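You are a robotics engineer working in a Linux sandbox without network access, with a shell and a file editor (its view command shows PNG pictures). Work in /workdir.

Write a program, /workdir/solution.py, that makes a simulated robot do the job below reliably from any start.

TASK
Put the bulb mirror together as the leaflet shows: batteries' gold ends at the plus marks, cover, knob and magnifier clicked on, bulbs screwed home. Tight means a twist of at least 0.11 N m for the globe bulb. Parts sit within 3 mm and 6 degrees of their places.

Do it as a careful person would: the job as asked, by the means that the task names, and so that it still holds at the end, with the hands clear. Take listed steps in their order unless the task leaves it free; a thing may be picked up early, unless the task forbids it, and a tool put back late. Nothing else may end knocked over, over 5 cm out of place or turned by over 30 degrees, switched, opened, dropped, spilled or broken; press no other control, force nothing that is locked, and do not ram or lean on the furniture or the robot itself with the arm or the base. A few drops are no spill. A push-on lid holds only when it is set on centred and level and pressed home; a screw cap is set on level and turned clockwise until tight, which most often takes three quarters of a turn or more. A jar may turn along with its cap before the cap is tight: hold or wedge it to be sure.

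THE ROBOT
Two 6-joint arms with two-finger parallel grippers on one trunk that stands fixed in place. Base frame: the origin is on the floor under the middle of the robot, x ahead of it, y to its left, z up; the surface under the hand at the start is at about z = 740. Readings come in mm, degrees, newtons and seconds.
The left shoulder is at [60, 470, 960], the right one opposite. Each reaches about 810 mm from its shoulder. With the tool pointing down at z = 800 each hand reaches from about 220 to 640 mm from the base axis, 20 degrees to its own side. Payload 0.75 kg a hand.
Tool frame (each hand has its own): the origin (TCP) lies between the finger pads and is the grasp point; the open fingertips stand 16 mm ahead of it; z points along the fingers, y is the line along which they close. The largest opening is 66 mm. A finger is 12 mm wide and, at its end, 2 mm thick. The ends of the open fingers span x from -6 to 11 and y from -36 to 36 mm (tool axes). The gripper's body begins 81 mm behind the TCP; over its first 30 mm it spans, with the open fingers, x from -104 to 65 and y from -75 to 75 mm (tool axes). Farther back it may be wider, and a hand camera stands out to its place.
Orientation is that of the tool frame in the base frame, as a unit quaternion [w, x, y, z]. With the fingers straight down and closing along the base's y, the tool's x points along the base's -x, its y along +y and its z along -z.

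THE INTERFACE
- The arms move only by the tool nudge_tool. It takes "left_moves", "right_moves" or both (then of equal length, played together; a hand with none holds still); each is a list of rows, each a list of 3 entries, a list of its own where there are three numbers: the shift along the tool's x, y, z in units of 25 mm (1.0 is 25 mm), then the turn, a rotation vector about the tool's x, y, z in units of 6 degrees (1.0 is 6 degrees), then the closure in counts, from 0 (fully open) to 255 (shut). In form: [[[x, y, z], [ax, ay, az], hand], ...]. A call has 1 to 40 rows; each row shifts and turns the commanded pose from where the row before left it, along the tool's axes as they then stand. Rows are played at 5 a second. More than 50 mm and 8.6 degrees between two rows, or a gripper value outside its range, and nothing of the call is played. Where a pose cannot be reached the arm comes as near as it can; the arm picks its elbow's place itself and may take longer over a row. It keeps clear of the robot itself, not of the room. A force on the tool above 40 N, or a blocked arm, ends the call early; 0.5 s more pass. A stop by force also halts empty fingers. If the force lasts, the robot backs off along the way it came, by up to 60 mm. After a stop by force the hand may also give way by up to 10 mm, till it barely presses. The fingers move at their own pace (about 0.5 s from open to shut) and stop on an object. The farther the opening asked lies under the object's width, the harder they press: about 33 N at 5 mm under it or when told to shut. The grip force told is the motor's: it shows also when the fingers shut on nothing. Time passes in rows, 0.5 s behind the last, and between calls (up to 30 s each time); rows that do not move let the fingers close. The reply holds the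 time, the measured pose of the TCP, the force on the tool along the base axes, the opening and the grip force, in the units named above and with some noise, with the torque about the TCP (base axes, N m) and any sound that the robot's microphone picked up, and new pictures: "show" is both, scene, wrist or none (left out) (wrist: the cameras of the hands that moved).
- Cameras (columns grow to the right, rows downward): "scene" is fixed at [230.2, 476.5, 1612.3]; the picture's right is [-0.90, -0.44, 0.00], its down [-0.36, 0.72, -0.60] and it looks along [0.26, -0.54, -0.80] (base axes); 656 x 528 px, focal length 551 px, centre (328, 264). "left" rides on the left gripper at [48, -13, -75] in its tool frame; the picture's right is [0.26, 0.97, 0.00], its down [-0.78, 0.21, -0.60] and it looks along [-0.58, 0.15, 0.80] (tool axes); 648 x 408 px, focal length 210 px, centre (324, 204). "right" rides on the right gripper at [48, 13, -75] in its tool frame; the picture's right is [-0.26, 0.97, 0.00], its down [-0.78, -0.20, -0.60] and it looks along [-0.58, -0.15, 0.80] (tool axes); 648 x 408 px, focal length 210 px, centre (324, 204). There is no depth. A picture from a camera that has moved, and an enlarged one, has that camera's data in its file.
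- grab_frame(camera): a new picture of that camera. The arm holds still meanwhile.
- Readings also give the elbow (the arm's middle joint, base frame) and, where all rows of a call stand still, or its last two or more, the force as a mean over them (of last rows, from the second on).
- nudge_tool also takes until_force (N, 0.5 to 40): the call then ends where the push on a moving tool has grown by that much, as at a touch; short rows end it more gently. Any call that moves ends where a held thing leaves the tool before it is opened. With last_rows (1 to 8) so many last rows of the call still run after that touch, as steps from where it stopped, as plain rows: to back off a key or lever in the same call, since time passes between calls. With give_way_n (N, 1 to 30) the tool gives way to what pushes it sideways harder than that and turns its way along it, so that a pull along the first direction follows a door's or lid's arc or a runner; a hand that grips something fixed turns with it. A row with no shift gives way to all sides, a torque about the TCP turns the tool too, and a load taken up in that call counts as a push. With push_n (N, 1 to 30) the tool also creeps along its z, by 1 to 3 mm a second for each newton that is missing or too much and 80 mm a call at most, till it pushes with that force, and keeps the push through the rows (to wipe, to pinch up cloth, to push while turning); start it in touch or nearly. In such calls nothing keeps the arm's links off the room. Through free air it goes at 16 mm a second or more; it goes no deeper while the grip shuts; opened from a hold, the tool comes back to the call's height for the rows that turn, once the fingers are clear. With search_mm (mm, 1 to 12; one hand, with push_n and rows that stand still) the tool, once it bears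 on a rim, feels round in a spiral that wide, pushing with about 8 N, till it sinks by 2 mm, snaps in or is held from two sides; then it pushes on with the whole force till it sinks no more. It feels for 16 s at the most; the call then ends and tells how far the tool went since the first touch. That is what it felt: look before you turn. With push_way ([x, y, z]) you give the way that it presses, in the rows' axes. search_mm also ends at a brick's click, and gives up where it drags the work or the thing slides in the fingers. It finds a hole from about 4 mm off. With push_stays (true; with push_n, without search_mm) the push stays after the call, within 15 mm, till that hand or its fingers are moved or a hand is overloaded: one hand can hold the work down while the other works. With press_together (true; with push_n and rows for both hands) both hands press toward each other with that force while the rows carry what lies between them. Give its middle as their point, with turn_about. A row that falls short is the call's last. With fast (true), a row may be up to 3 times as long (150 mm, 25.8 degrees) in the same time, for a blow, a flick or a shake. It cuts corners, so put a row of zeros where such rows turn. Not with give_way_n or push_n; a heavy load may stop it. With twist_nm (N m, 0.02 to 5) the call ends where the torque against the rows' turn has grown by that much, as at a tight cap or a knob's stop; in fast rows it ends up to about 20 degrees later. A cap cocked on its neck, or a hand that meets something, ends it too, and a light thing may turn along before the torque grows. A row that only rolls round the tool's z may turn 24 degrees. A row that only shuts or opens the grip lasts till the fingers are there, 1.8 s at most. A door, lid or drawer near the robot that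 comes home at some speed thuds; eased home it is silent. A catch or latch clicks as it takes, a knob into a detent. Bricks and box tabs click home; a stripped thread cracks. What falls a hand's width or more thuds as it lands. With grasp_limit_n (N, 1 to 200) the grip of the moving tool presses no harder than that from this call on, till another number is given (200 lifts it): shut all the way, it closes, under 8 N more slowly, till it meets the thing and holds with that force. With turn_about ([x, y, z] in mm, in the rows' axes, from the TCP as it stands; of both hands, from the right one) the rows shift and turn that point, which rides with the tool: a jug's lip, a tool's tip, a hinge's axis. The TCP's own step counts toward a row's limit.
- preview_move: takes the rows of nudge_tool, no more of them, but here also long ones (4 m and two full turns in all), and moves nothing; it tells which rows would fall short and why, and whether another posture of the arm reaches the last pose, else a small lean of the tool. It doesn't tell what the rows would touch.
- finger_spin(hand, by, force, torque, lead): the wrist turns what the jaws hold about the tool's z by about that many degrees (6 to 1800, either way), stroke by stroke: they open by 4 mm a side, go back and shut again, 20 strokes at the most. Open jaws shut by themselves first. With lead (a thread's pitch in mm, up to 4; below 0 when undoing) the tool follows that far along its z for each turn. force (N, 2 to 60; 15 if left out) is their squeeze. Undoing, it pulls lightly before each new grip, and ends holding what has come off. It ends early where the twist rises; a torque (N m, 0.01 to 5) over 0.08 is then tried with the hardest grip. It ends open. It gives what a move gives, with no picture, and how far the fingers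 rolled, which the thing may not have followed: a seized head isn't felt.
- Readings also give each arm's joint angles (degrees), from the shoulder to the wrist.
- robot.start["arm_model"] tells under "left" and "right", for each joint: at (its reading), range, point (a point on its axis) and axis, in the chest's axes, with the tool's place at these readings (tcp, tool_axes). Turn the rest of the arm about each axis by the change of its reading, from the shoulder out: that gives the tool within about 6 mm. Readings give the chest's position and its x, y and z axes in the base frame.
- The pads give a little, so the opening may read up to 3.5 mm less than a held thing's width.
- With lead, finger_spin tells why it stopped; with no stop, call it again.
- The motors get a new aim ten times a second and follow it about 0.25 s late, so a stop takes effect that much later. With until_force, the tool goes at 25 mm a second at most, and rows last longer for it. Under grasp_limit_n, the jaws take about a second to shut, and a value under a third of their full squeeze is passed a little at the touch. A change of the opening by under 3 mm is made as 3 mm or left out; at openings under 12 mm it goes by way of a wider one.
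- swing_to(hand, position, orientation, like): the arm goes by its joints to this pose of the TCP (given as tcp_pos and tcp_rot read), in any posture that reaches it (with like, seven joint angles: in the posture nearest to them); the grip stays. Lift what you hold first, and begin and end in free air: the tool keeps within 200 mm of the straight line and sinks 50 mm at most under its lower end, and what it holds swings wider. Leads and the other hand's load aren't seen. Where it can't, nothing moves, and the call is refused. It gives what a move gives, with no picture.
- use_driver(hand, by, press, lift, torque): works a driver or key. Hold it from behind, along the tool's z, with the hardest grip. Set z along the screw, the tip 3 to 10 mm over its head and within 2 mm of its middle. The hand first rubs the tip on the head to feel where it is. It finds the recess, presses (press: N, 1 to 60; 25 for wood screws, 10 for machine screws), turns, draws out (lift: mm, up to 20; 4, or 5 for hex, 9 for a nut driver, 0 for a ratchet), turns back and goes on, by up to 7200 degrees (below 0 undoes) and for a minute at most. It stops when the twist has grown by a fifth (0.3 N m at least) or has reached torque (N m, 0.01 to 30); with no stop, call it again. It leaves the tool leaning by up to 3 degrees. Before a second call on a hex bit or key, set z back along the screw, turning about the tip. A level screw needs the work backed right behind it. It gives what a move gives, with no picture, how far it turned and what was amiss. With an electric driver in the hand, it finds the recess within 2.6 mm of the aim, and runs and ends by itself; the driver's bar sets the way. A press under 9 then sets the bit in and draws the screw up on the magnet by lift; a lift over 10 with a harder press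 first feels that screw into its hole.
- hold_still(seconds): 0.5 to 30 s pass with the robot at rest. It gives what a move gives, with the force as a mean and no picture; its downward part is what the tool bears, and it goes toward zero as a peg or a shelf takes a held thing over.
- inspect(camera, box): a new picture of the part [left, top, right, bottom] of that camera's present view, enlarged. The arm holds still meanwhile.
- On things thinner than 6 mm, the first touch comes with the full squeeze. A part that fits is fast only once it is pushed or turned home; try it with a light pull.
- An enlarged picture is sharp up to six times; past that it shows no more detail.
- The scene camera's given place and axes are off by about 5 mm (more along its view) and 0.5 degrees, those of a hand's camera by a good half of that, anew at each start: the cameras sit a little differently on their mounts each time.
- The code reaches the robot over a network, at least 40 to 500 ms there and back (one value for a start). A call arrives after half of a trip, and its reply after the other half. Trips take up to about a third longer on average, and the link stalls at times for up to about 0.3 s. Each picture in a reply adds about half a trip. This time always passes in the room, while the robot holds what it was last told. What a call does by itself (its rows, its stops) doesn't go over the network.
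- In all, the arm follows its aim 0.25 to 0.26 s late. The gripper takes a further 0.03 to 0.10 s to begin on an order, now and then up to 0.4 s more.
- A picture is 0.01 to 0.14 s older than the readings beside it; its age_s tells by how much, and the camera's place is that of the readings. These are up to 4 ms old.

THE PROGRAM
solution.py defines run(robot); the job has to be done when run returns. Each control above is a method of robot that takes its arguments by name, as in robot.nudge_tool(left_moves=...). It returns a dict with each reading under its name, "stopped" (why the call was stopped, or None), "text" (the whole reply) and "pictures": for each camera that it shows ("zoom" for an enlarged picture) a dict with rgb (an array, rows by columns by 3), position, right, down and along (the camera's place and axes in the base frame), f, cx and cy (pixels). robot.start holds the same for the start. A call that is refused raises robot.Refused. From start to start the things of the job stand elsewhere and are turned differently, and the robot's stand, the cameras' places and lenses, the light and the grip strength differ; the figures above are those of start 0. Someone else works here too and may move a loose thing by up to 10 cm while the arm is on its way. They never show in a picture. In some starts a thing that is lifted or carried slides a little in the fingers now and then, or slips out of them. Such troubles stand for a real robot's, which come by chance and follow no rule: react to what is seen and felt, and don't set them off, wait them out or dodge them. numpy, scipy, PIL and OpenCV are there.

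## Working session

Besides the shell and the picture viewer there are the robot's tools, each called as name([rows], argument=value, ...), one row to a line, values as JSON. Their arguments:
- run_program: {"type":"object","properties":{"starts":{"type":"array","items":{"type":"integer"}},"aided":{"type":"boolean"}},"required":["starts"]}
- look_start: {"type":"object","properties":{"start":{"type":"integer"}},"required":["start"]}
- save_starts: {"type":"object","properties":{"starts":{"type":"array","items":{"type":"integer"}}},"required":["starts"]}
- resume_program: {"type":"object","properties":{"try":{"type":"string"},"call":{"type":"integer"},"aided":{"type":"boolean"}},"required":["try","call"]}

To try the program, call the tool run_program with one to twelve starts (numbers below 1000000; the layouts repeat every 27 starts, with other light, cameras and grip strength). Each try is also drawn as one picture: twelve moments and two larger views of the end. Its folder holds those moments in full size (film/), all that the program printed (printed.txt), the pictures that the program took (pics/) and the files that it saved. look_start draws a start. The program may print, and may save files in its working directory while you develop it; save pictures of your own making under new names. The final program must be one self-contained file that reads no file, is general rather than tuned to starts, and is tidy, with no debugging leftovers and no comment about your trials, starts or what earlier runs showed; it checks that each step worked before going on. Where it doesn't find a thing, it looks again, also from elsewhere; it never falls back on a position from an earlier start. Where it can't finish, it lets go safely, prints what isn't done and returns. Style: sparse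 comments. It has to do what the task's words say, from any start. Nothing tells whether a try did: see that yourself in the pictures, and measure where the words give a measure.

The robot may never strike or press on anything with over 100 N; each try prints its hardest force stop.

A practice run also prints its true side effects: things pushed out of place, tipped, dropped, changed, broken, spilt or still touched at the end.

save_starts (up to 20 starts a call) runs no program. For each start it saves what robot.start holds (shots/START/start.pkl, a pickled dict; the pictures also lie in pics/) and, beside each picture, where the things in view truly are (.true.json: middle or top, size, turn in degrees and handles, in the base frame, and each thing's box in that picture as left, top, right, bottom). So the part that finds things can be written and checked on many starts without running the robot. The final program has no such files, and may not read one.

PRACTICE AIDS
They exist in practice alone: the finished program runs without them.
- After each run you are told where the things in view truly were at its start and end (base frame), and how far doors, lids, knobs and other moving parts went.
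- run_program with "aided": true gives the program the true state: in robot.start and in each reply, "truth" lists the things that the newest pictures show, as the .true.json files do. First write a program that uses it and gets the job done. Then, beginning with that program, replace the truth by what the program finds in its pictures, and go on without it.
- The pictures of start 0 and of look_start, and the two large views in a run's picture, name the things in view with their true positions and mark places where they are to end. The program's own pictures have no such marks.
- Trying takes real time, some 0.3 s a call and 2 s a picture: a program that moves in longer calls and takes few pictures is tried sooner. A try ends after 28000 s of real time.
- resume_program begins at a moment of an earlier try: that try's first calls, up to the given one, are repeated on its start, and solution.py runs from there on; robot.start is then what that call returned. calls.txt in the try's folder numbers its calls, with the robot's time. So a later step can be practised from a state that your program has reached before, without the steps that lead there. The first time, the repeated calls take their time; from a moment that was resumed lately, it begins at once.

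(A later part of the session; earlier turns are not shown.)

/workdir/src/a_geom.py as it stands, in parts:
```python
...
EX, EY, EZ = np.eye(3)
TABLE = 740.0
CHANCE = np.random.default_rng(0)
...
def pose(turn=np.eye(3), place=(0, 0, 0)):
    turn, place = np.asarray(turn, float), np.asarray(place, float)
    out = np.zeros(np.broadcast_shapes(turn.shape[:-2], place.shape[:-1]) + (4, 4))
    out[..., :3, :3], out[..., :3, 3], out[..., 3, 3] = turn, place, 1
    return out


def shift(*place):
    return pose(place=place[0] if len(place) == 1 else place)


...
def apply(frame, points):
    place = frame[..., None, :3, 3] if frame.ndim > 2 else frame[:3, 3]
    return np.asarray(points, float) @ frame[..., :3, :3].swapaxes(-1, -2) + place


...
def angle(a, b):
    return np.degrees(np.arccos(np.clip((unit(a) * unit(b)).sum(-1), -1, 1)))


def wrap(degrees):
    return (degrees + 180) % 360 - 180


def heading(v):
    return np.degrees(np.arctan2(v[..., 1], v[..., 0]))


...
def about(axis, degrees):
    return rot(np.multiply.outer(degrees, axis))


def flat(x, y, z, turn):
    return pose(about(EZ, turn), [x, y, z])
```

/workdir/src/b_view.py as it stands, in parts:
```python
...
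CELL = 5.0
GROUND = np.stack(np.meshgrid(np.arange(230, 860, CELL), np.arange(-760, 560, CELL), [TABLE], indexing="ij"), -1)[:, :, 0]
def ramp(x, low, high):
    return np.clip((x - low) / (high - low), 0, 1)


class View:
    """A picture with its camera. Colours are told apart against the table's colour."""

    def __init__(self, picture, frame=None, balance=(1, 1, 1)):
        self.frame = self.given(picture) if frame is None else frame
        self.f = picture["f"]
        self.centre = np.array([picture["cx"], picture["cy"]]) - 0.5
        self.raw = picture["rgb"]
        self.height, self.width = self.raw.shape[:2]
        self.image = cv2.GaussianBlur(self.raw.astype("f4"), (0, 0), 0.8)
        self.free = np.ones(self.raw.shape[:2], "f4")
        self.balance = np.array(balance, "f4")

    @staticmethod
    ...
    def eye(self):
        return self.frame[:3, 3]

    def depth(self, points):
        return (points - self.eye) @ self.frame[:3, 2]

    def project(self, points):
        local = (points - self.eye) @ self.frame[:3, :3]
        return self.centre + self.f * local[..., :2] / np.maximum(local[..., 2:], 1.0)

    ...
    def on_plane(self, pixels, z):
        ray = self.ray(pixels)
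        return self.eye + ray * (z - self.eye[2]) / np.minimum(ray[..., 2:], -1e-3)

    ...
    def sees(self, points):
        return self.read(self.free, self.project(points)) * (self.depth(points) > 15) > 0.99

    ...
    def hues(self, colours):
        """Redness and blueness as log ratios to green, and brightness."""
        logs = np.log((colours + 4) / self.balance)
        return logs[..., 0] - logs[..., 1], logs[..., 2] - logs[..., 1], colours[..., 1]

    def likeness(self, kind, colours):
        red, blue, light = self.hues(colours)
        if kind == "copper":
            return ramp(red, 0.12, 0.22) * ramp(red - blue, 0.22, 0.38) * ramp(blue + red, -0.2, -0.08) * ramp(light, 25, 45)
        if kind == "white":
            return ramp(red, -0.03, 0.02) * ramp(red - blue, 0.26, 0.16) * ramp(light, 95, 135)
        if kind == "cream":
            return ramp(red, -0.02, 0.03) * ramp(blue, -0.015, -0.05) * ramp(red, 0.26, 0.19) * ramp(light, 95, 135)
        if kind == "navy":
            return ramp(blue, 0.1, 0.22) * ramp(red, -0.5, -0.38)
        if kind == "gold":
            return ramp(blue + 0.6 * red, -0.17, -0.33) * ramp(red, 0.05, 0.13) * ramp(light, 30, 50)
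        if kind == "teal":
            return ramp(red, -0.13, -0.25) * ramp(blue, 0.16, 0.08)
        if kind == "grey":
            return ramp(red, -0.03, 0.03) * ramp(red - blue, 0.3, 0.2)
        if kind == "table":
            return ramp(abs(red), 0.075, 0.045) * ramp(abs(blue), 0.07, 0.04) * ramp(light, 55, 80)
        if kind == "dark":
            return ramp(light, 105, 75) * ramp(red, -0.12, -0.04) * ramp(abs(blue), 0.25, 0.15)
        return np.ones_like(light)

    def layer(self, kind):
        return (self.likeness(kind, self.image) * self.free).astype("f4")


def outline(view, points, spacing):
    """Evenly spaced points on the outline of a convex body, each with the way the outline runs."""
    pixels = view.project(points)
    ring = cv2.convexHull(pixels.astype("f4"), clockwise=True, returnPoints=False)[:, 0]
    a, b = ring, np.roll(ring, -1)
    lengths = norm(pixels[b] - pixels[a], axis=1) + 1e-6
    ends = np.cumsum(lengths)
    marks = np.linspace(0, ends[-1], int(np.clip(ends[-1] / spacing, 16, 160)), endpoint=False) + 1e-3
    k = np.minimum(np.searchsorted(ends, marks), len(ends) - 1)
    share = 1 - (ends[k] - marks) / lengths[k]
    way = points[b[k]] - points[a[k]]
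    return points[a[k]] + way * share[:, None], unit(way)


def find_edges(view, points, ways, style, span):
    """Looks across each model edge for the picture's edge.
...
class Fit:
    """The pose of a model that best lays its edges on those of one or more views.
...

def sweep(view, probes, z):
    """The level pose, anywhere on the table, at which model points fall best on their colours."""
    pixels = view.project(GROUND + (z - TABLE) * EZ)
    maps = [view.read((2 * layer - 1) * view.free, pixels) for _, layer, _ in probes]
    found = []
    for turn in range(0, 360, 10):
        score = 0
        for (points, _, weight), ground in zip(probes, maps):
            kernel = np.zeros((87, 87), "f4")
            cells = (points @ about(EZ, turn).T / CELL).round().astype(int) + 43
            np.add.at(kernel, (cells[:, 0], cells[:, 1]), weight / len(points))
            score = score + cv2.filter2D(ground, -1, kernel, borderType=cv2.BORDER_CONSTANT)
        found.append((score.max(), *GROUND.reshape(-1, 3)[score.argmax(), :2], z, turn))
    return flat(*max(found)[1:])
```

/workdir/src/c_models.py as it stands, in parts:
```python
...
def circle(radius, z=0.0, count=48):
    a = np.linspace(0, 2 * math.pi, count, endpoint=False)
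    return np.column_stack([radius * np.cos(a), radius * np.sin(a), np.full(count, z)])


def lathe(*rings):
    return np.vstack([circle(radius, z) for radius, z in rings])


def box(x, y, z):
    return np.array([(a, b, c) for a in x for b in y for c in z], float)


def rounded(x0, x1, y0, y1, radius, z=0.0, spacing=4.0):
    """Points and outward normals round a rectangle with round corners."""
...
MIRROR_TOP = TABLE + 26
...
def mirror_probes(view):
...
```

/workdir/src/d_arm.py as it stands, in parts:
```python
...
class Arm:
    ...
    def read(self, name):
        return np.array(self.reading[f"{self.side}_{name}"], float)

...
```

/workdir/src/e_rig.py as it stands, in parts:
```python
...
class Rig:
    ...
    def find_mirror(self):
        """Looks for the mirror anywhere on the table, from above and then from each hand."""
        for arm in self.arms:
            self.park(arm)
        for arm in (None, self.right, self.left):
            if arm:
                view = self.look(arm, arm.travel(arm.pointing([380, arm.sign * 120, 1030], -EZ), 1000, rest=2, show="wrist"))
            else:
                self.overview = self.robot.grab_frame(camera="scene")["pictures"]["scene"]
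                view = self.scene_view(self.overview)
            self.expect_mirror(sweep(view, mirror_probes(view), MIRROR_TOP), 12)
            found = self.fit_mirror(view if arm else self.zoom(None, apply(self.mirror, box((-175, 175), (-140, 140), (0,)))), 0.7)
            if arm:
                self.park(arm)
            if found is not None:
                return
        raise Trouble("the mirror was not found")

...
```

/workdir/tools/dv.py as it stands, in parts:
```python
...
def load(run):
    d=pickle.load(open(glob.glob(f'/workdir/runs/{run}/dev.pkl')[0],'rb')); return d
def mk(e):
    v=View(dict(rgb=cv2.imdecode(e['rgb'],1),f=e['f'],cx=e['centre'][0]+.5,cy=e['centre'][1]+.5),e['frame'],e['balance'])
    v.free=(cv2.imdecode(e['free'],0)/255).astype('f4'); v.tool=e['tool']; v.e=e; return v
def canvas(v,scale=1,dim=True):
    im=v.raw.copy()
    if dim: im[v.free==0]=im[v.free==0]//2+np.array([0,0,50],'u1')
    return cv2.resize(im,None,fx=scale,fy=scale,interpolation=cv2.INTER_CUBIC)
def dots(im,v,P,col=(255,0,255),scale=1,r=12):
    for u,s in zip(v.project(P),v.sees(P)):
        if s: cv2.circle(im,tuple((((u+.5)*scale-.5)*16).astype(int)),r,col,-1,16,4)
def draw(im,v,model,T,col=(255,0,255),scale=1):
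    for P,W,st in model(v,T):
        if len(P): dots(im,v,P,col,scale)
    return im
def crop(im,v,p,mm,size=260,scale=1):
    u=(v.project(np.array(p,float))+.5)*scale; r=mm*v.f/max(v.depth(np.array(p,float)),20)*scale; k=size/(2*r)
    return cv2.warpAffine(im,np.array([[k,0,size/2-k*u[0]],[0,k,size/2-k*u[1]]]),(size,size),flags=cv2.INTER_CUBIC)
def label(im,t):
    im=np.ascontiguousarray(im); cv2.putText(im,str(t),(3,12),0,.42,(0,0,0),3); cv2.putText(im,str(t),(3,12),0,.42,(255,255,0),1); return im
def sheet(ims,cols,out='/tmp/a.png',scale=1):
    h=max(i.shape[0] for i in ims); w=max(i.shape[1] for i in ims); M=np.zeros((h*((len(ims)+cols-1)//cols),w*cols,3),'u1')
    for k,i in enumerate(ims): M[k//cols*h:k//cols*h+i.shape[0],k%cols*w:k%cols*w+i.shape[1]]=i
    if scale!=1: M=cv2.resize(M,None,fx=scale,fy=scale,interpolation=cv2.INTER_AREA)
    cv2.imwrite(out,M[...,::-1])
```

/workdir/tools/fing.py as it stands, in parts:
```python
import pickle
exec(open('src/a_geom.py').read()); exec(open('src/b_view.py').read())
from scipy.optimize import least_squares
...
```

View /tmp/a.png

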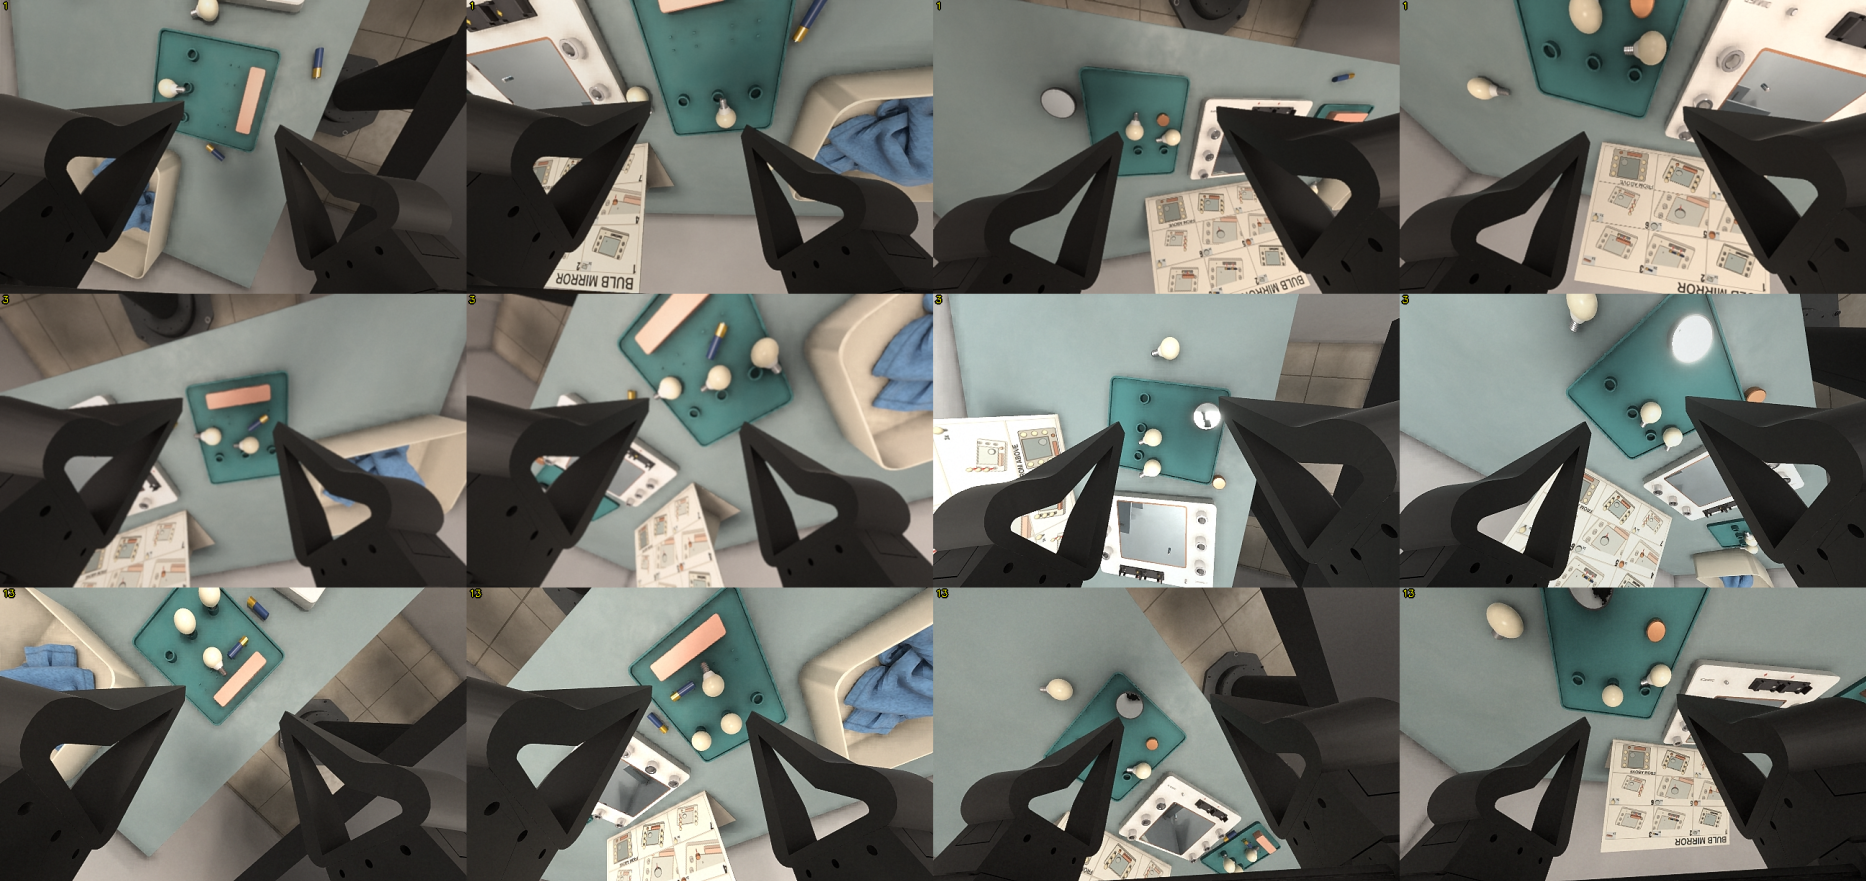

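```bash
cd /workdir && cat >> tools/dv.py <<'E'
STARTS16=(1,2,3,4,7,8,11,13,16,19,22,25)
def true_pose(t):
    c=np.array(t['centre'],float); n=t['name']
    if n=='battery': return 'battery',flat(*c,t['yaw'])
    if n=='battery cover': return 'cover',flat(*c,t['yaw'])@shift(0,0,3)
    if n=='dimmer knob': return 'knob',flat(*c,0)@shift(0,0,2)
    if n=='round magnifier': return 'magnifier',flat(*c,0)@shift(0,0,4)
    return None,None
E
cat > /tmp/v1.py <<'E'
exec(open('/workdir/tools/dv.py').read())
ims=[];ims2=[]
for k in STARTS16:
    d=load(f'016_start{k}')
    for e in d['views']:
        if e['tag'] in('hover dimmer knob','hover round magnifier'):
            v=mk(e); ims.append(label(crop(v.raw,v,e['part']['centre'],45,150),k))
        if e['tag'].startswith('zoom'):
            v=mk(e); t=e['part']; ims2.append(label(crop(v.raw,v,t['centre'],45,150),f"{k} {t['yaw']:.0f} {t['tilt']}"))
sheet(ims+ims2,12,'/tmp/a.png')
E
python /tmp/v1.py
```

```text
(no output)
```

View /tmp/a.png

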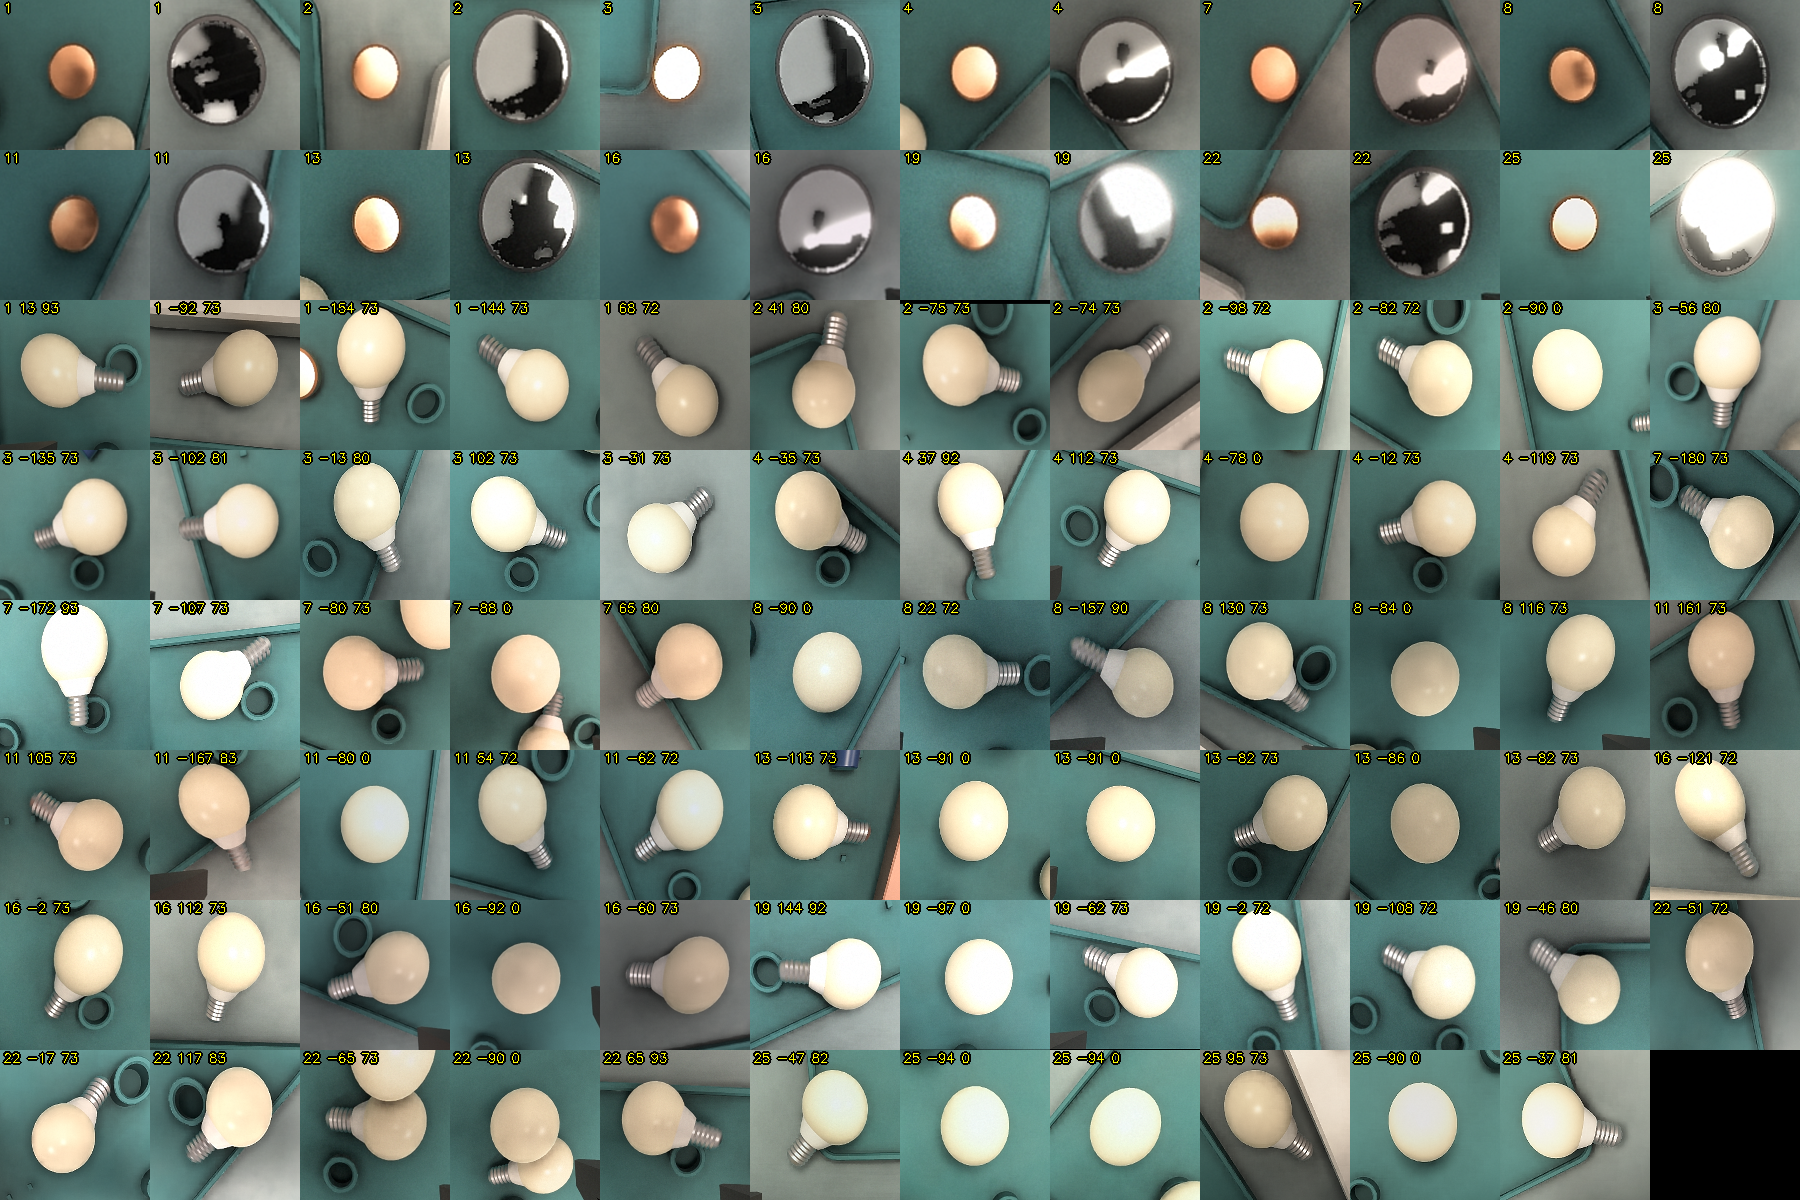

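```bash
cd /workdir && cat > /tmp/v1.py <<'E'
exec(open('/workdir/tools/dv.py').read())
import collections
S=collections.defaultdict(list)
for k in STARTS16:
    d=load(f'016_start{k}'); A=d['all']
    G=GROUND.reshape(-1,3); tab=(G[:,0]>360)&(G[:,0]<700)&(G[:,1]>-620)&(G[:,1]<330); tray=np.zeros(len(G),bool)
    for t in A:
        l=apply(inv(flat(*t['centre'],t['yaw'])),G); s=np.array(t['size'][:2])/2
        if 'tray' in t['name']: tray|=(abs(l[:,:2])<s-15).all(1); tab&=~(abs(l[:,:2])<s+15).all(1)
    for t in A:
        l=apply(inv(flat(*t['centre'],t['yaw'])),G); s=np.array(t['size'][:2])/2
        if 'tray' not in t['name']: m=(abs(l[:,:2])<s+50).all(1); tab&=~m; tray&=~m
    for e in d['views']:
        if e['side']=='scene' or e['tag']=='mirror': continue
        v=mk(e); g=e['tag'][0]
        def add(n,P):
            ok=v.sees(P)&(angle(v.eye-P,EZ)<42)
            if ok.sum()>3:
                c=v.read(v.image,v.project(P[ok])); r,b,l=v.hues(c); S[n+' '+('far' if g=='s' else 'near')].append(np.median(np.c_[r,b,l,c.max(1)],0))
        for n,m in(('table',tab),('tray',tray)):
            for i in CHANCE.permutation(np.flatnonzero(m&v.sees(G)))[:12]: add(n,G[i]+circle(4,0,6))
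        for t in A:
            n,T=true_pose(t)
            if n=='battery': add('navy',apply(T,box((-18,-10,0),(-3,3),(0,)))); add('gold',apply(T,box((13,16,19),(-3,3),(0,))))
            if n=='cover': add(n,apply(T,box((-40,0,40),(-6,6),(6,))))
            if n=='knob': add(n,apply(T,circle(6,6,8)))
            if n=='magnifier': add(n,apply(T,circle(15,6,8))); add('rim',apply(T,circle(27,5,16)))
            if 'globe' in t['name'] and t['tilt']==0: add('globe',t['centre']+circle(9,12,8))
            elif 'globe' in t['name']: add('globe',t['centre']+circle(3,0,8))
for n in sorted(S):
    X=np.array(S[n]); X=np.c_[X[:,:2],X[:,0]-X[:,1],X[:,2]]; print(f'{n:15s}{len(X):5d}',*[f"{'r b r-b L'.split()[j]} {np.percentile(X[:,j],[1,10,50,90,99]).round(2 if j<3 else 0)}" for j in range(4)])
E
python /tmp/v1.py | sed 's/  */ /g'
```

```text
Traceback (most recent call last):
  File "/tmp/v1.py", line 8, in <module>
    l=apply(inv(flat(*t['centre'],t['yaw'])),G); s=np.array(t['size'][:2])/2
                                  ~^^^^^^^
KeyError: 'yaw'
```

```bash
cd /workdir && sed -i "s/A=d\['all'\]/A=[t for t in d['all'] if 'yaw' in t]/" /tmp/v1.py && python /tmp/v1.py | sed 's/  */ /g'
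```

```text
cover far 15 r [0.1 0.16 0.23 0.37 0.38] b [-0.15 -0.14 -0.11 -0.09 -0.08] r-b [0.21 0.25 0.34 0.51 0.52] L [150. 156. 202. 225. 238.]
cover near 26 r [0.17 0.23 0.32 0.38 0.4 ] b [-0.15 -0.15 -0.13 -0.11 -0.09] r-b [0.28 0.34 0.44 0.53 0.55] L [132. 137. 179. 209. 221.]
globe far 114 r [0.02 0.06 0.11 0.14 0.15] b [-0.14 -0.14 -0.12 -0.02 0.01] r-b [0. 0.08 0.22 0.28 0.29] L [157. 187. 225. 254. 255.]
globe near 279 r [0.02 0.06 0.13 0.15 0.16] b [-0.15 -0.14 -0.13 -0.04 0.02] r-b [0.03 0.1 0.27 0.29 0.31] L [145. 164. 208. 251. 255.]
gold far 34 r [0.14 0.18 0.22 0.28 0.32] b [-0.93 -0.84 -0.59 -0.41 -0.33] r-b [0.48 0.62 0.8 1.11 1.25] L [110. 133. 158. 181. 198.]
gold near 71 r [0.16 0.21 0.29 0.32 0.34] b [-0.99 -0.94 -0.82 -0.6 -0.5 ] r-b [0.67 0.84 1.1 1.27 1.31] L [101. 123. 150. 174. 192.]
knob far 21 r [0.04 0.05 0.4 0.43 0.46] b [-0.31 -0.31 -0.29 0.03 0.04] r-b [0.01 0.03 0.69 0.74 0.77] L [ 95. 126. 171. 247. 254.]
knob near 28 r [0.03 0.04 0.18 0.44 0.46] b [-0.31 -0.31 -0.22 0.02 0.05] r-b [-0. 0.04 0.4 0.76 0.77] L [100. 112. 210. 249. 255.]
magnifier far 16 r [0.05 0.05 0.07 0.07 0.08] b [-0.01 -0. 0.01 0.02 0.05] r-b [0. 0.04 0.05 0.07 0.08] L [ 78. 88. 153. 237. 250.]
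magnifier near 22 r [0.04 0.06 0.06 0.07 0.07] b [-0.02 -0.01 0. 0.01 0.05] r-b [-0.01 0.05 0.06 0.08 0.09] L [ 21. 30. 136. 189. 246.]
navy far 31 r [-0.2 -0.17 -0.11 -0.05 -0.03] b [0.21 0.28 0.33 0.39 0.4 ] r-b [-0.6 -0.55 -0.45 -0.33 -0.24] L [ 58. 63. 83. 102. 112.]
navy near 65 r [-0.24 -0.18 -0.14 -0.09 -0.06] b [0.29 0.32 0.37 0.4 0.43] r-b [-0.67 -0.59 -0.5 -0.43 -0.35] L [54. 56. 76. 89. 99.]
rim far 17 r [-0.25 -0.03 0.03 0.06 0.07] b [-0.01 -0. 0. 0.01 0.02] r-b [-0.26 -0.03 0.02 0.06 0.06] L [ 54. 70. 88. 183. 196.]
rim near 26 r [-0.16 0.02 0.06 0.08 0.11] b [-0.01 -0. 0. 0.01 0.01] r-b [-0.16 0.01 0.06 0.08 0.11] L [ 39. 58. 75. 116. 162.]
table far 336 r [-0.01 -0.01 -0. 0.01 0.02] b [-0.01 -0.01 -0. 0. 0.01] r-b [-0.01 -0.01 0. 0.01 0.02] L [112. 128. 158. 186. 216.]
table near 976 r [-0.02 -0.01 -0. 0.01 0.01] b [-0.01 -0.01 -0. 0. 0.01] r-b [-0.02 -0.01 -0. 0.01 0.02] L [ 90. 115. 153. 182. 216.]
tray far 492 r [-0.42 -0.41 -0.38 -0.35 -0.32] b [-0.01 -0. 0. 0.01 0.01] r-b [-0.42 -0.41 -0.38 -0.35 -0.32] L [ 70. 93. 121. 144. 157.]
tray near 1536 r [-0.42 -0.41 -0.37 -0.34 -0.3 ] b [-0.01 -0. 0.01 0.01 0.02] r-b [-0.43 -0.41 -0.38 -0.34 -0.3 ] L [ 44. 84. 121. 152. 167.]
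```

```bash
cd /workdir && python - <<'E'
s=open('src/b_view.py').read()
a=s.index('    def likeness('); b=s.index('    def layer(')
s=s[:a]+'''    def likeness(self, colour, colours):
        return COLOURS[colour](*self.hues(colours)) if colour else np.ones(colours.shape[:-1])

'''+s[b:]
s=s.replace('''    def layer(self, kind):
        return (self.likeness(kind, self.image) * self.free).astype("f4")
''','''    def layer(self, colour):
        if self.shades is None:
            self.shades = self.hues(self.image)
        return COLOURS[colour](*self.shades).astype("f4")

    def scale(self, point):
        """Pixels to the mm at this point."""
        return self.f / max(self.depth(point), 30)
''').replace('''        self.balance = np.array(balance, "f4")
''','''        self.balance, self.shades = np.array(balance, "f4"), None
''')
s=s.replace('''class View:
''','''def glare(light):
    return ramp(light, 232, 246)


def ground(red, blue, light):
    return ramp(red, 0.045, 0.02) * ramp(abs(blue), 0.07, 0.04) * ramp(light, 25, 45) * (1 - glare(light))


# How like each colour a pixel is, from its redness, blueness and brightness.
COLOURS = {
    "ground": ground,
    "thing": lambda r, b, v: 1 - ground(r, b, v),
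    "tray": lambda r, b, v: ramp(r, -0.13, -0.25) * ramp(abs(b), 0.12, 0.06),
    "copper": lambda r, b, v: ramp(r, 0.12, 0.22) * ramp(r - b, 0.22, 0.38) * ramp(b + r, -0.2, -0.08) * ramp(v, 25, 45),
    "white": lambda r, b, v: ramp(r, -0.03, 0.02) * ramp(r - b, 0.26, 0.16) * ramp(v, 95, 135),
    "grey": lambda r, b, v: ramp(r, -0.03, 0.03) * ramp(r - b, 0.3, 0.2),
    "dark": lambda r, b, v: ramp(v, 105, 75) * ramp(r, -0.12, -0.04) * ramp(abs(b), 0.25, 0.15),
    "steel": lambda r, b, v: np.maximum((1 - ground(r, b, v)) * ramp(abs(b), 0.1, 0.06) * ramp(r, 0.2, 0.14), glare(v)),
    "cream": lambda r, b, v: np.maximum(ramp(b, -0.04, -0.08) * ramp(r, 0.26, 0.19) * ramp(b, -0.3, -0.22), glare(v)),
    "salmon": lambda r, b, v: ramp(r, 0.06, 0.16) * ramp(b, -0.03, -0.07) * ramp(b, -0.28, -0.2),
    "amber": lambda r, b, v: np.maximum(ramp(b, -0.1, -0.2) * ramp(b, -0.6, -0.45), glare(v)),
    "navy": lambda r, b, v: ramp(b, 0.08, 0.2),
    "gold": lambda r, b, v: ramp(b, -0.2, -0.4),
}


class View:
''')
a=s.index('def sweep(')
s=s[:a]+'''def sweep(view, probes, z, turns):
    """Level poses all over the table at which model points fall well on their colours, best first."""
    places = GROUND + (z - TABLE) * EZ
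    maps = [view.read((2 * layer - 1) * view.free, view.project(places)) * (view.depth(places) > 15) for _, layer, _ in probes]
    half = int(max(norm(points[:, :2], axis=1).max() for points, _, _ in probes) / CELL) + 1
    scores = np.zeros((len(turns),) + places.shape[:2], "f4")
    for score, turn in zip(scores, turns):
        for (points, _, weight), plan in zip(probes, maps):
            kernel = np.zeros((2 * half + 1,) * 2, "f4")
            cells = (points @ about(EZ, turn).T / CELL).round().astype(int) + half
            np.add.at(kernel, (cells[:, 0], cells[:, 1]), weight / len(points))
            score += cv2.filter2D(plan.astype("f4"), -1, kernel, borderType=cv2.BORDER_CONSTANT)
    score = scores.max(0) / sum(weight for _, _, weight in probes) + CHANCE.uniform(0, 1e-4, places.shape[:2])
    peaks = np.argwhere((score == cv2.dilate(score, np.ones((9, 9)))) & (score > 0.1))
    peaks = sorted(map(tuple, peaks), key=lambda peak: -score[peak])
    return [(flat(*places[i, j], turns[scores[:, i, j].argmax()]), score[i, j]) for i, j in peaks]
'''
s=s.replace('''def outline(view, points, spacing):
    """Evenly spaced points on the outline of a convex body, each with the way the outline runs."""
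    pixels = view.project(points)
    ring = cv2.convexHull(pixels.astype("f4"), clockwise=True, returnPoints=False)[:, 0]
''','''def outline(view, points, spacing):
    """Evenly spaced points on the outline of a convex body, each with the way the outline runs."""
    pixels = view.project(points)
    ring = cv2.convexHull(pixels.astype("f4"), clockwise=True, returnPoints=False)[:, 0]
''')
open('src/b_view.py','w').write(s)
s=open('src/e_rig.py').read()
s=s.replace("sweep(view, mirror_probes(view), MIRROR_TOP), 12)","sweep(view, mirror_probes(view), MIRROR_TOP, range(0, 360, 10))[0][0], 12)")
open('src/e_rig.py','w').write(s)
E
cat > src/c_parts.py <<'E'


# ---------------------------------------------------------------- the parts

class Kind:
    """A sort of part. Its origin is the point that the pads take, and its z is up once it is fitted."""

    def __init__(self, name, count, pieces, inside, around, rest, width, depth, turns=(0,)):
        self.name, self.count, self.pieces, self.inside, self.around = name, count, pieces, inside, around
        self.rest, self.width, self.turns = rest, width, turns
        self.contact = np.array([2.6, 0, depth])
        self.hull = np.vstack([points for points, _ in pieces])
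        self.size = norm(self.hull[:, :2], axis=1).max()

    def edges(self, view, frame):
        nearer = []
        for points, colour in sorted(((apply(frame, p), c) for p, c in self.pieces), key=lambda e: norm(e[0].mean(0) - view.eye)):
            rim, ways = outline(view, points, max(2, view.scale(points[0])))
            shown = [all(cv2.pointPolygonTest(hull, tuple(pixel), True) < -1 for hull in nearer) for pixel in view.project(rim)]
            yield rim[shown], ways[shown], (colour, "other", None)
            nearer.append(cv2.convexHull(view.project(points).astype("f4")))

    def probes(self, view, background):
        return [(points, view.layer(colour), 1 / len(self.inside)) for points, colour in self.inside] + [(self.around, background, 0.8)]

    def fit(self, views, guess, slack, reach=7, start=None):
        scale = views[-1].scale(guess[:3, 3])
        spans = [int(np.clip(round(mm * scale), 2, 16)) for mm in (reach, reach * 0.6, 2, 1)]
        return Fit(views, self.edges, guess, slack, spans, start)


def ball(radius, lowest):
    heights = np.linspace(lowest, radius, 900)
    a = np.arange(900) * math.pi * (3 - 5 ** 0.5)
    ring = np.sqrt(radius ** 2 - heights ** 2)
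    return np.vstack([np.column_stack([ring * np.cos(a), ring * np.sin(a), heights]), circle(ring[0], lowest)])


ALONG_X = about(EY, 90).T
GLOBE, BULB_TIP = 19.0, np.array([0, 0, -42.0])
BATTERY = Kind("battery", 2, [(lathe((7, -25), (7, 8)) @ ALONG_X, "navy"), (lathe((7, 8), (7, 23.7)) @ ALONG_X, "gold")],
               [(box((-19, -13, -7, 0), (-2, 2), (0,)), "navy"), (box((13, 16, 19), (-2, 2), (0,)), "gold")],
               rounded(-34, 34, -16, 16, 6, spacing=8)[0], rest=7, width=12.8, depth=12, turns=range(0, 360, 15))
COVER = Kind("cover", 1, [(np.vstack([rounded(-63, 63, -14.5, 14.5, 4, z, 200)[0] for z in (-14, 7.5)]), "salmon")],
             [(rounded(-56, 56, -8, 8, 2, spacing=10)[0], "salmon")],
             rounded(-78, 78, -30, 30, 8, spacing=12)[0], rest=14, width=28.1, depth=9, turns=range(0, 180, 10))
KNOB = Kind("knob", 1, [(lathe((13.6, -10), (14, 4.5), (12.5, 6)), "amber")], [(lathe((4, 0), (9, 0)), "amber")],
            circle(24), rest=10, width=27, depth=11)
MAGNIFIER = Kind("magnifier", 1, [(lathe((27.5, -4), (28, 5), (27, 6)), "steel")], [(lathe((10, 0), (19, 0), (24, 0)), "steel")],
                 circle(39), rest=14, width=54.5, depth=10)
BULB = Kind("bulb", 6, [(ball(GLOBE + 0.05, -14.3), "cream"), (lathe((12.4, -14.3), (8.3, -23.5)), "thing"),
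                        (lathe((6.7, -23.5), (6.7, -37), (5.6, -40), (3, -42)), "steel")],
            [(lathe((7, 0), (14, 0)), "cream")], circle(33), rest=GLOBE, width=34.5, depth=9)
BARE_GLOBE = Kind("globe", 0, [(ball(GLOBE + 0.05, -GLOBE), "cream")], BULB.inside, BULB.around, GLOBE, 0, 0)
KINDS = (BATTERY, COVER, KNOB, MAGNIFIER, BULB)
LYING, RING_HEIGHT = 73.0, 42.0


def stem_score(view, frames):
    """How well a bulb's neck and cap, at each of these poses, cover what sticks out from its globe."""
    stem = 2 * view.layer("thing") - 1
    globe = apply(frames[0], 1.08 * BARE_GLOBE.hull)
    cv2.fillConvexPoly(stem, cv2.convexHull(view.project(globe).round().astype("i4")), 0)
    inside = np.vstack([circle(r, z, 6) for r, z in ((6, -21), (4, -27), (4, -32), (3, -38))])
    beside = np.vstack([circle(r, z, 8) for r, z in ((13, -29), (12, -37), (3, -48))])
    cover, spill = (view.read(stem * view.free, view.project(apply(frames, points))).mean(1) for points in (inside, beside))
    return cover - 0.6 * spill


def fit_bulb(view, guess, floor):
    """Fits the globe, then tries the bulb standing in a ring and lying every way."""
    globe = BARE_GLOBE.fit([view], shift(0, 0, 8) @ guess, (1, 1, 1, 20, 20, 15), start=guess)
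    centre, doubt = globe.pose[:3, 3], globe.doubt()[2] + 2 / view.scale(guess[:3, 3]) ** 2
    turns = np.array([about(EZ, yaw) @ about(EY, lean) for yaw in range(0, 360, 6) for lean in (LYING, 88)])
    choices = []
    for height, leans in ((floor + GLOBE, turns), (floor + RING_HEIGHT, np.eye(3)[None])):
        frames = pose(leans, view.on_plane(view.project(centre), height))
        score = stem_score(view, frames) - 0.08 * (angle(leans[:, 2], EZ) > 80) - 0.12 * ((centre[2] - height) / (doubt + 2)) ** 2
        choices.append((score.max(), frames[score.argmax()]))
    guess = max(choices, key=lambda choice: choice[0])[1]
    standing = guess[2, 2] > 0.9
    return BULB.fit([view], guess, (2, 2, 0.01, 4, 4, 1.5) if standing else (8, 6, 0.01, 2.5, 4, 4), reach=4)


def fit_loose(view, kind, guess, floor):
    guess = pose(guess[:3, :3], view.on_plane(view.project(guess[:3, 3]), floor + kind.rest))
    if kind is BULB:
        return fit_bulb(view, guess, floor)
    return kind.fit([view], guess, (0.3, 0.3, 10 if len(kind.turns) > 1 else 0.01, 8, 8, 1))
E
cat > tools/ev2.py <<'E'
exec(open('/workdir/tools/dv.py').read())
import collections
def floor_at(A,p):
    for t in A:
        if 'tray' in t['name'] and (abs(apply(inv(flat(*t['centre'],t['yaw'])),p)[:2])<np.array(t['size'][:2])/2).all(): return 745
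    return 740
NAME={'battery':BATTERY,'battery cover':COVER,'dimmer knob':KNOB,'round magnifier':MAGNIFIER,'globe bulb':BULB}
R=collections.defaultdict(list); ims=[]; t0=time.time(); nv=0
for k in STARTS16[::int(sys.argv[1])]:
    d=load(f'016_start{k}'); A=[t for t in d['all'] if 'yaw' in t]
    for e in d['views']:
        if e['side']=='scene' or e['tag'][0] in 'mz': continue
        v=mk(e); nv+=1; found=[]
        for kind in KINDS:
            for g,s in sweep(v,kind.probes(v,v.layer('ground')),743+kind.rest,kind.turns)[:8]:
                if s<.45 or norm(g[:3,3]-v.eye)>520 or angle(v.eye-g[:3,3],EZ)>58: continue
                f=fit_loose(v,kind,g,floor_at(A,g[:3,3])); found.append((kind,f,s))
        used=set()
        for t in A:
            if t['name'] not in NAME: continue
            kind=NAME[t['name']]; c=np.array(t['centre'],float)
            cen=lambda f:apply(f.pose,{BULB:(0,0,-11.5),COVER:(0,0,-3),KNOB:(0,0,-2),MAGNIFIER:(0,0,-4)}.get(kind,(0,0,0)))
            m=[(norm(cen(f)-c),i) for i,(kk,f,s) in enumerate(found) if kk is kind and norm(cen(f)-c)<45]
            vis=v.sees(c+circle(kind.size+8,0,12)).all() and norm(c-v.eye)<480 and angle(v.eye-c,EZ)<52
            rng='near' if norm(c-v.eye)<230 else 'far'
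            if m: used.add(min(m)[1])
            if not vis: continue
            if not m: R[kind.name,rng,'miss'].append(1); ims.append(label(crop(v.raw,v,c,55,150),f'{k} miss {kind.name}')); continue
            _,f,s=found[min(m)[1]]; err=cen(f)-c
            a=angle(f.pose[:3,2],EZ)-t['tilt'] if kind is BULB else wrap((heading(f.pose[:,0])-t['yaw'])*(2 if kind is COVER else 1))/(2 if kind is COVER else 1) if len(kind.turns)>1 else 0
            R[kind.name,rng,'ok'].append([norm(err[:2]),err[2],a,s,f.share])
            if norm(err)>(5 if rng=='near' else 9) or f.share<.55: ims.append(label(crop(draw(canvas(v,3),v,kind.edges,f.pose,scale=3),v,c,55,150,3),f'{k} e{norm(err):.0f} s{s:.2f} {f.share:.2f}'))
        for i,(kind,f,s) in enumerate(found):
            if i not in used:
                R[kind.name,'any','false'].append([s,f.share])
                if s+f.share>1.3: ims.append(label(crop(draw(canvas(v,3),v,kind.edges,f.pose,scale=3),v,f.pose[:3,3],55,150,3),f'{k} F{kind.name[:3]} {s:.2f} {f.share:.2f}'))
print((time.time()-t0)/nv,'s/view')
for key in sorted(R):
    X=np.array(R[key]); print(*key,len(X),*( [np.percentile(X[:,j],[5,50,95]).round(1 if j<3 and key[2]=='ok' else 2) for j in range(X.shape[1])] if X.ndim>1 else []))
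if ims: sheet(ims[:60],12,'/tmp/a.png')
print(len(ims))
E
python tools/ev2.py 1 | sed 's/  */ /g'
```

```text
0.4362538788706211 s/view
battery far ok 48 [0.7 2.3 4.7] [-0.4 -0. 0.1] [-6.3 0. 5.4] [0.79 0.96 1. ] [0.58 0.81 0.98]
battery near ok 32 [0.7 1.2 3.1] [-0.7 -0.1 0.3] [-11.3 -0.1 2. ] [0.82 0.97 1. ] [0.37 0.89 0.99]
bulb any false 187 [0.46 0.53 0.75] [0.09 0.2 0.35]
bulb far miss 2
bulb far ok 127 [0.4 1.5 8.8] [-2.5 0.2 3. ] [-5.6 -0.6 15. ] [0.68 0.95 1. ] [0.48 0.8 0.95]
bulb near miss 2
bulb near ok 132 [0.4 1.2 8.2] [-3.3 0.1 2.1] [-18.5 -2.3 3.9] [0.78 0.93 1. ] [0.58 0.83 1. ]
cover any false 67 [0.46 0.5 0.61] [0.1 0.37 0.71]
cover far miss 1
cover far ok 9 [1. 2.8 6.8] [-1.4 -0.9 -0.2] [-2.4 -0.1 0.4] [0.88 1. 1. ] [0.46 0.8 1. ]
knob any false 138 [0.46 0.61 0.77] [0.15 0.32 0.62]
knob far miss 1
knob far ok 22 [0.3 1.6 3. ] [-0.3 -0.1 0. ] [0. 0. 0.] [0.72 0.98 1. ] [0.53 0.84 0.93]
knob near miss 1
knob near ok 16 [0.1 1.4 2.2] [-0.7 -0.1 0.1] [0. 0. 0.] [0.64 0.97 1. ] [0.35 0.48 0.78]
magnifier any false 291 [0.45 0.5 0.63] [0.07 0.25 0.41]
magnifier far ok 13 [1.3 3.4 5.7] [-0.5 -0. 0.7] [0. 0. 0.] [0.84 0.96 1. ] [0.43 0.59 0.89]
magnifier near ok 9 [0.2 3. 4.2] [-1.4 -0.5 1.6] [0. 0. 0.] [0.93 0.98 0.99] [0.45 0.64 0.93]
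57
```

View /tmp/a.png

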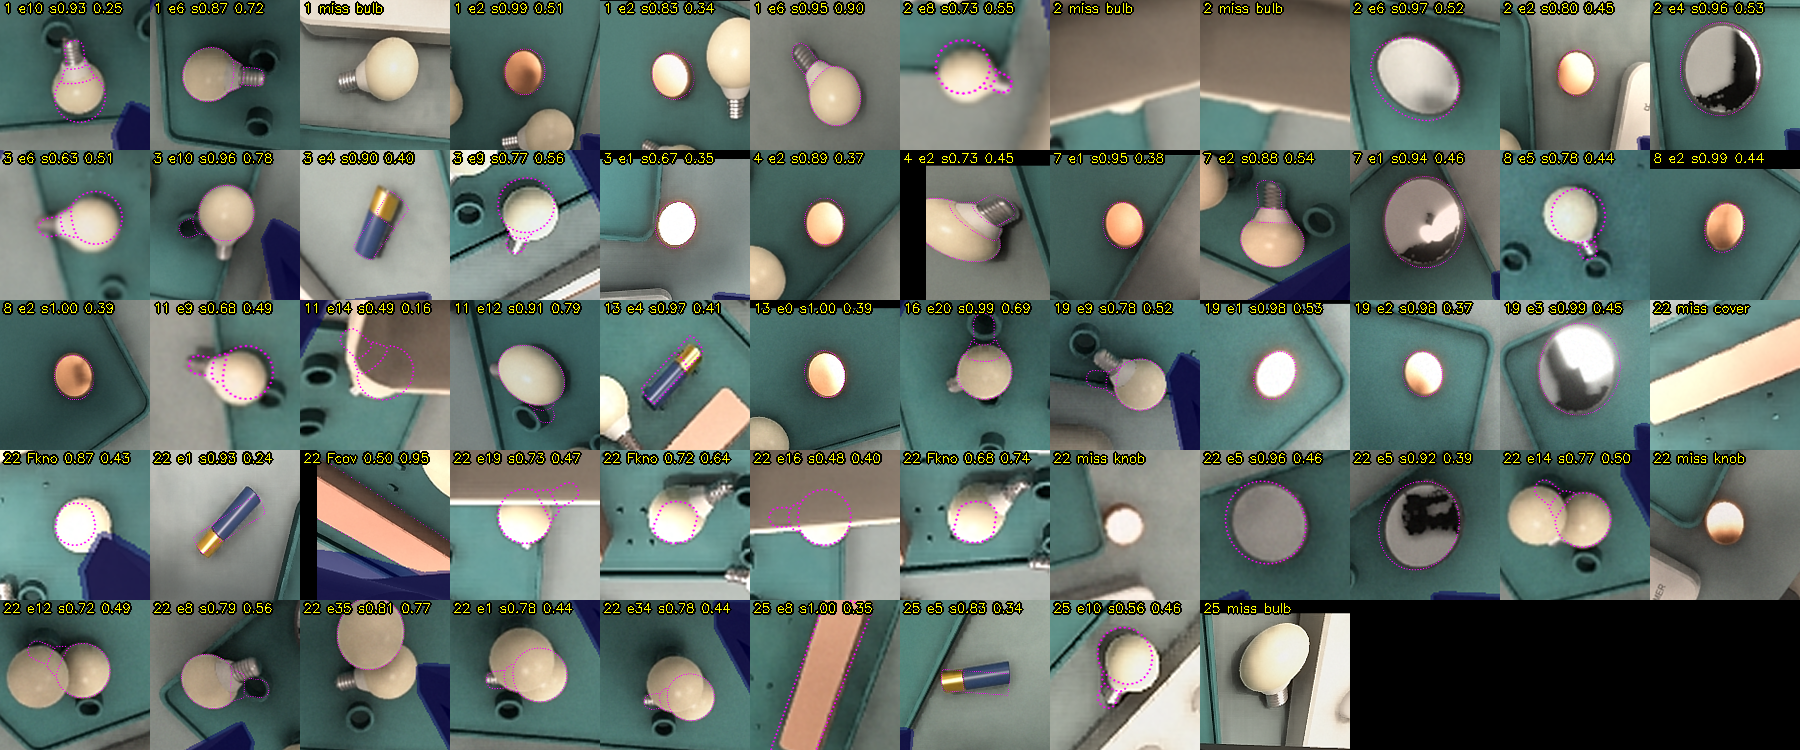

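```bash
cd /workdir && cat > /tmp/v1.py <<'E'
exec(open('/workdir/tools/dv.py').read())
ims=[]
def show(v,kind,T,mm,tag):
    f=kind.fit([v],T,(.3,.3,5,5,5,.5),5); f=kind.fit([v],f.pose,(.3,.3,5,5,5,.5),3); S=8; im=canvas(v,S,False); off=[]
    for P,W,st in kind.edges(v,f.pose):
        dots(im,v,P,(255,0,255),S,20); fo,out,good,seen=find_edges(v,P,W,st,3)
        for u in fo[good]: cv2.circle(im,tuple((((u+.5)*S-.5)*16).astype(int)),20,(0,255,0),-1,16,4)
        off.append(np.median(((fo-v.project(P))*out).sum(1)[good])/v.scale(T[:3,3]))
    ims.append(label(crop(im,v,f.pose[:3,3],mm,300,S),f'{tag} {f.share:.2f} {np.round(off,1)}'))
for k in (1,2,3,8,11,25):
    d=load(f'016_start{k}')
    for e in d['views']:
        if e['tag']=='hover dimmer knob': show(mk(e),KNOB,true_pose(e['part'])[1],22,k)
for k in (1,2,7,11,19,25):
    d=load(f'016_start{k}')
    for e in d['views']:
        if e['tag']=='hover round magnifier': show(mk(e),MAGNIFIER,true_pose(e['part'])[1],38,k)
d=load('014_start0')
for i,kind,mm in ((15,KNOB,22),(18,KNOB,22),(24,MAGNIFIER,38),(27,MAGNIFIER,38)):
    v=mk(d['views'][i]); show(v,kind,pose(np.eye(3),apply(v.tool,kind.contact)),mm,i)
d=load('015_start0')
for i,kind,mm in ((22,BATTERY,32),(36,COVER,85)):
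    v=mk(d['views'][i]); show(v,kind,flat(*apply(v.tool,kind.contact),heading(v.tool[:,0])),mm,i)
sheet(ims,6)
E
python /tmp/v1.py
```

```text
(no output)
```

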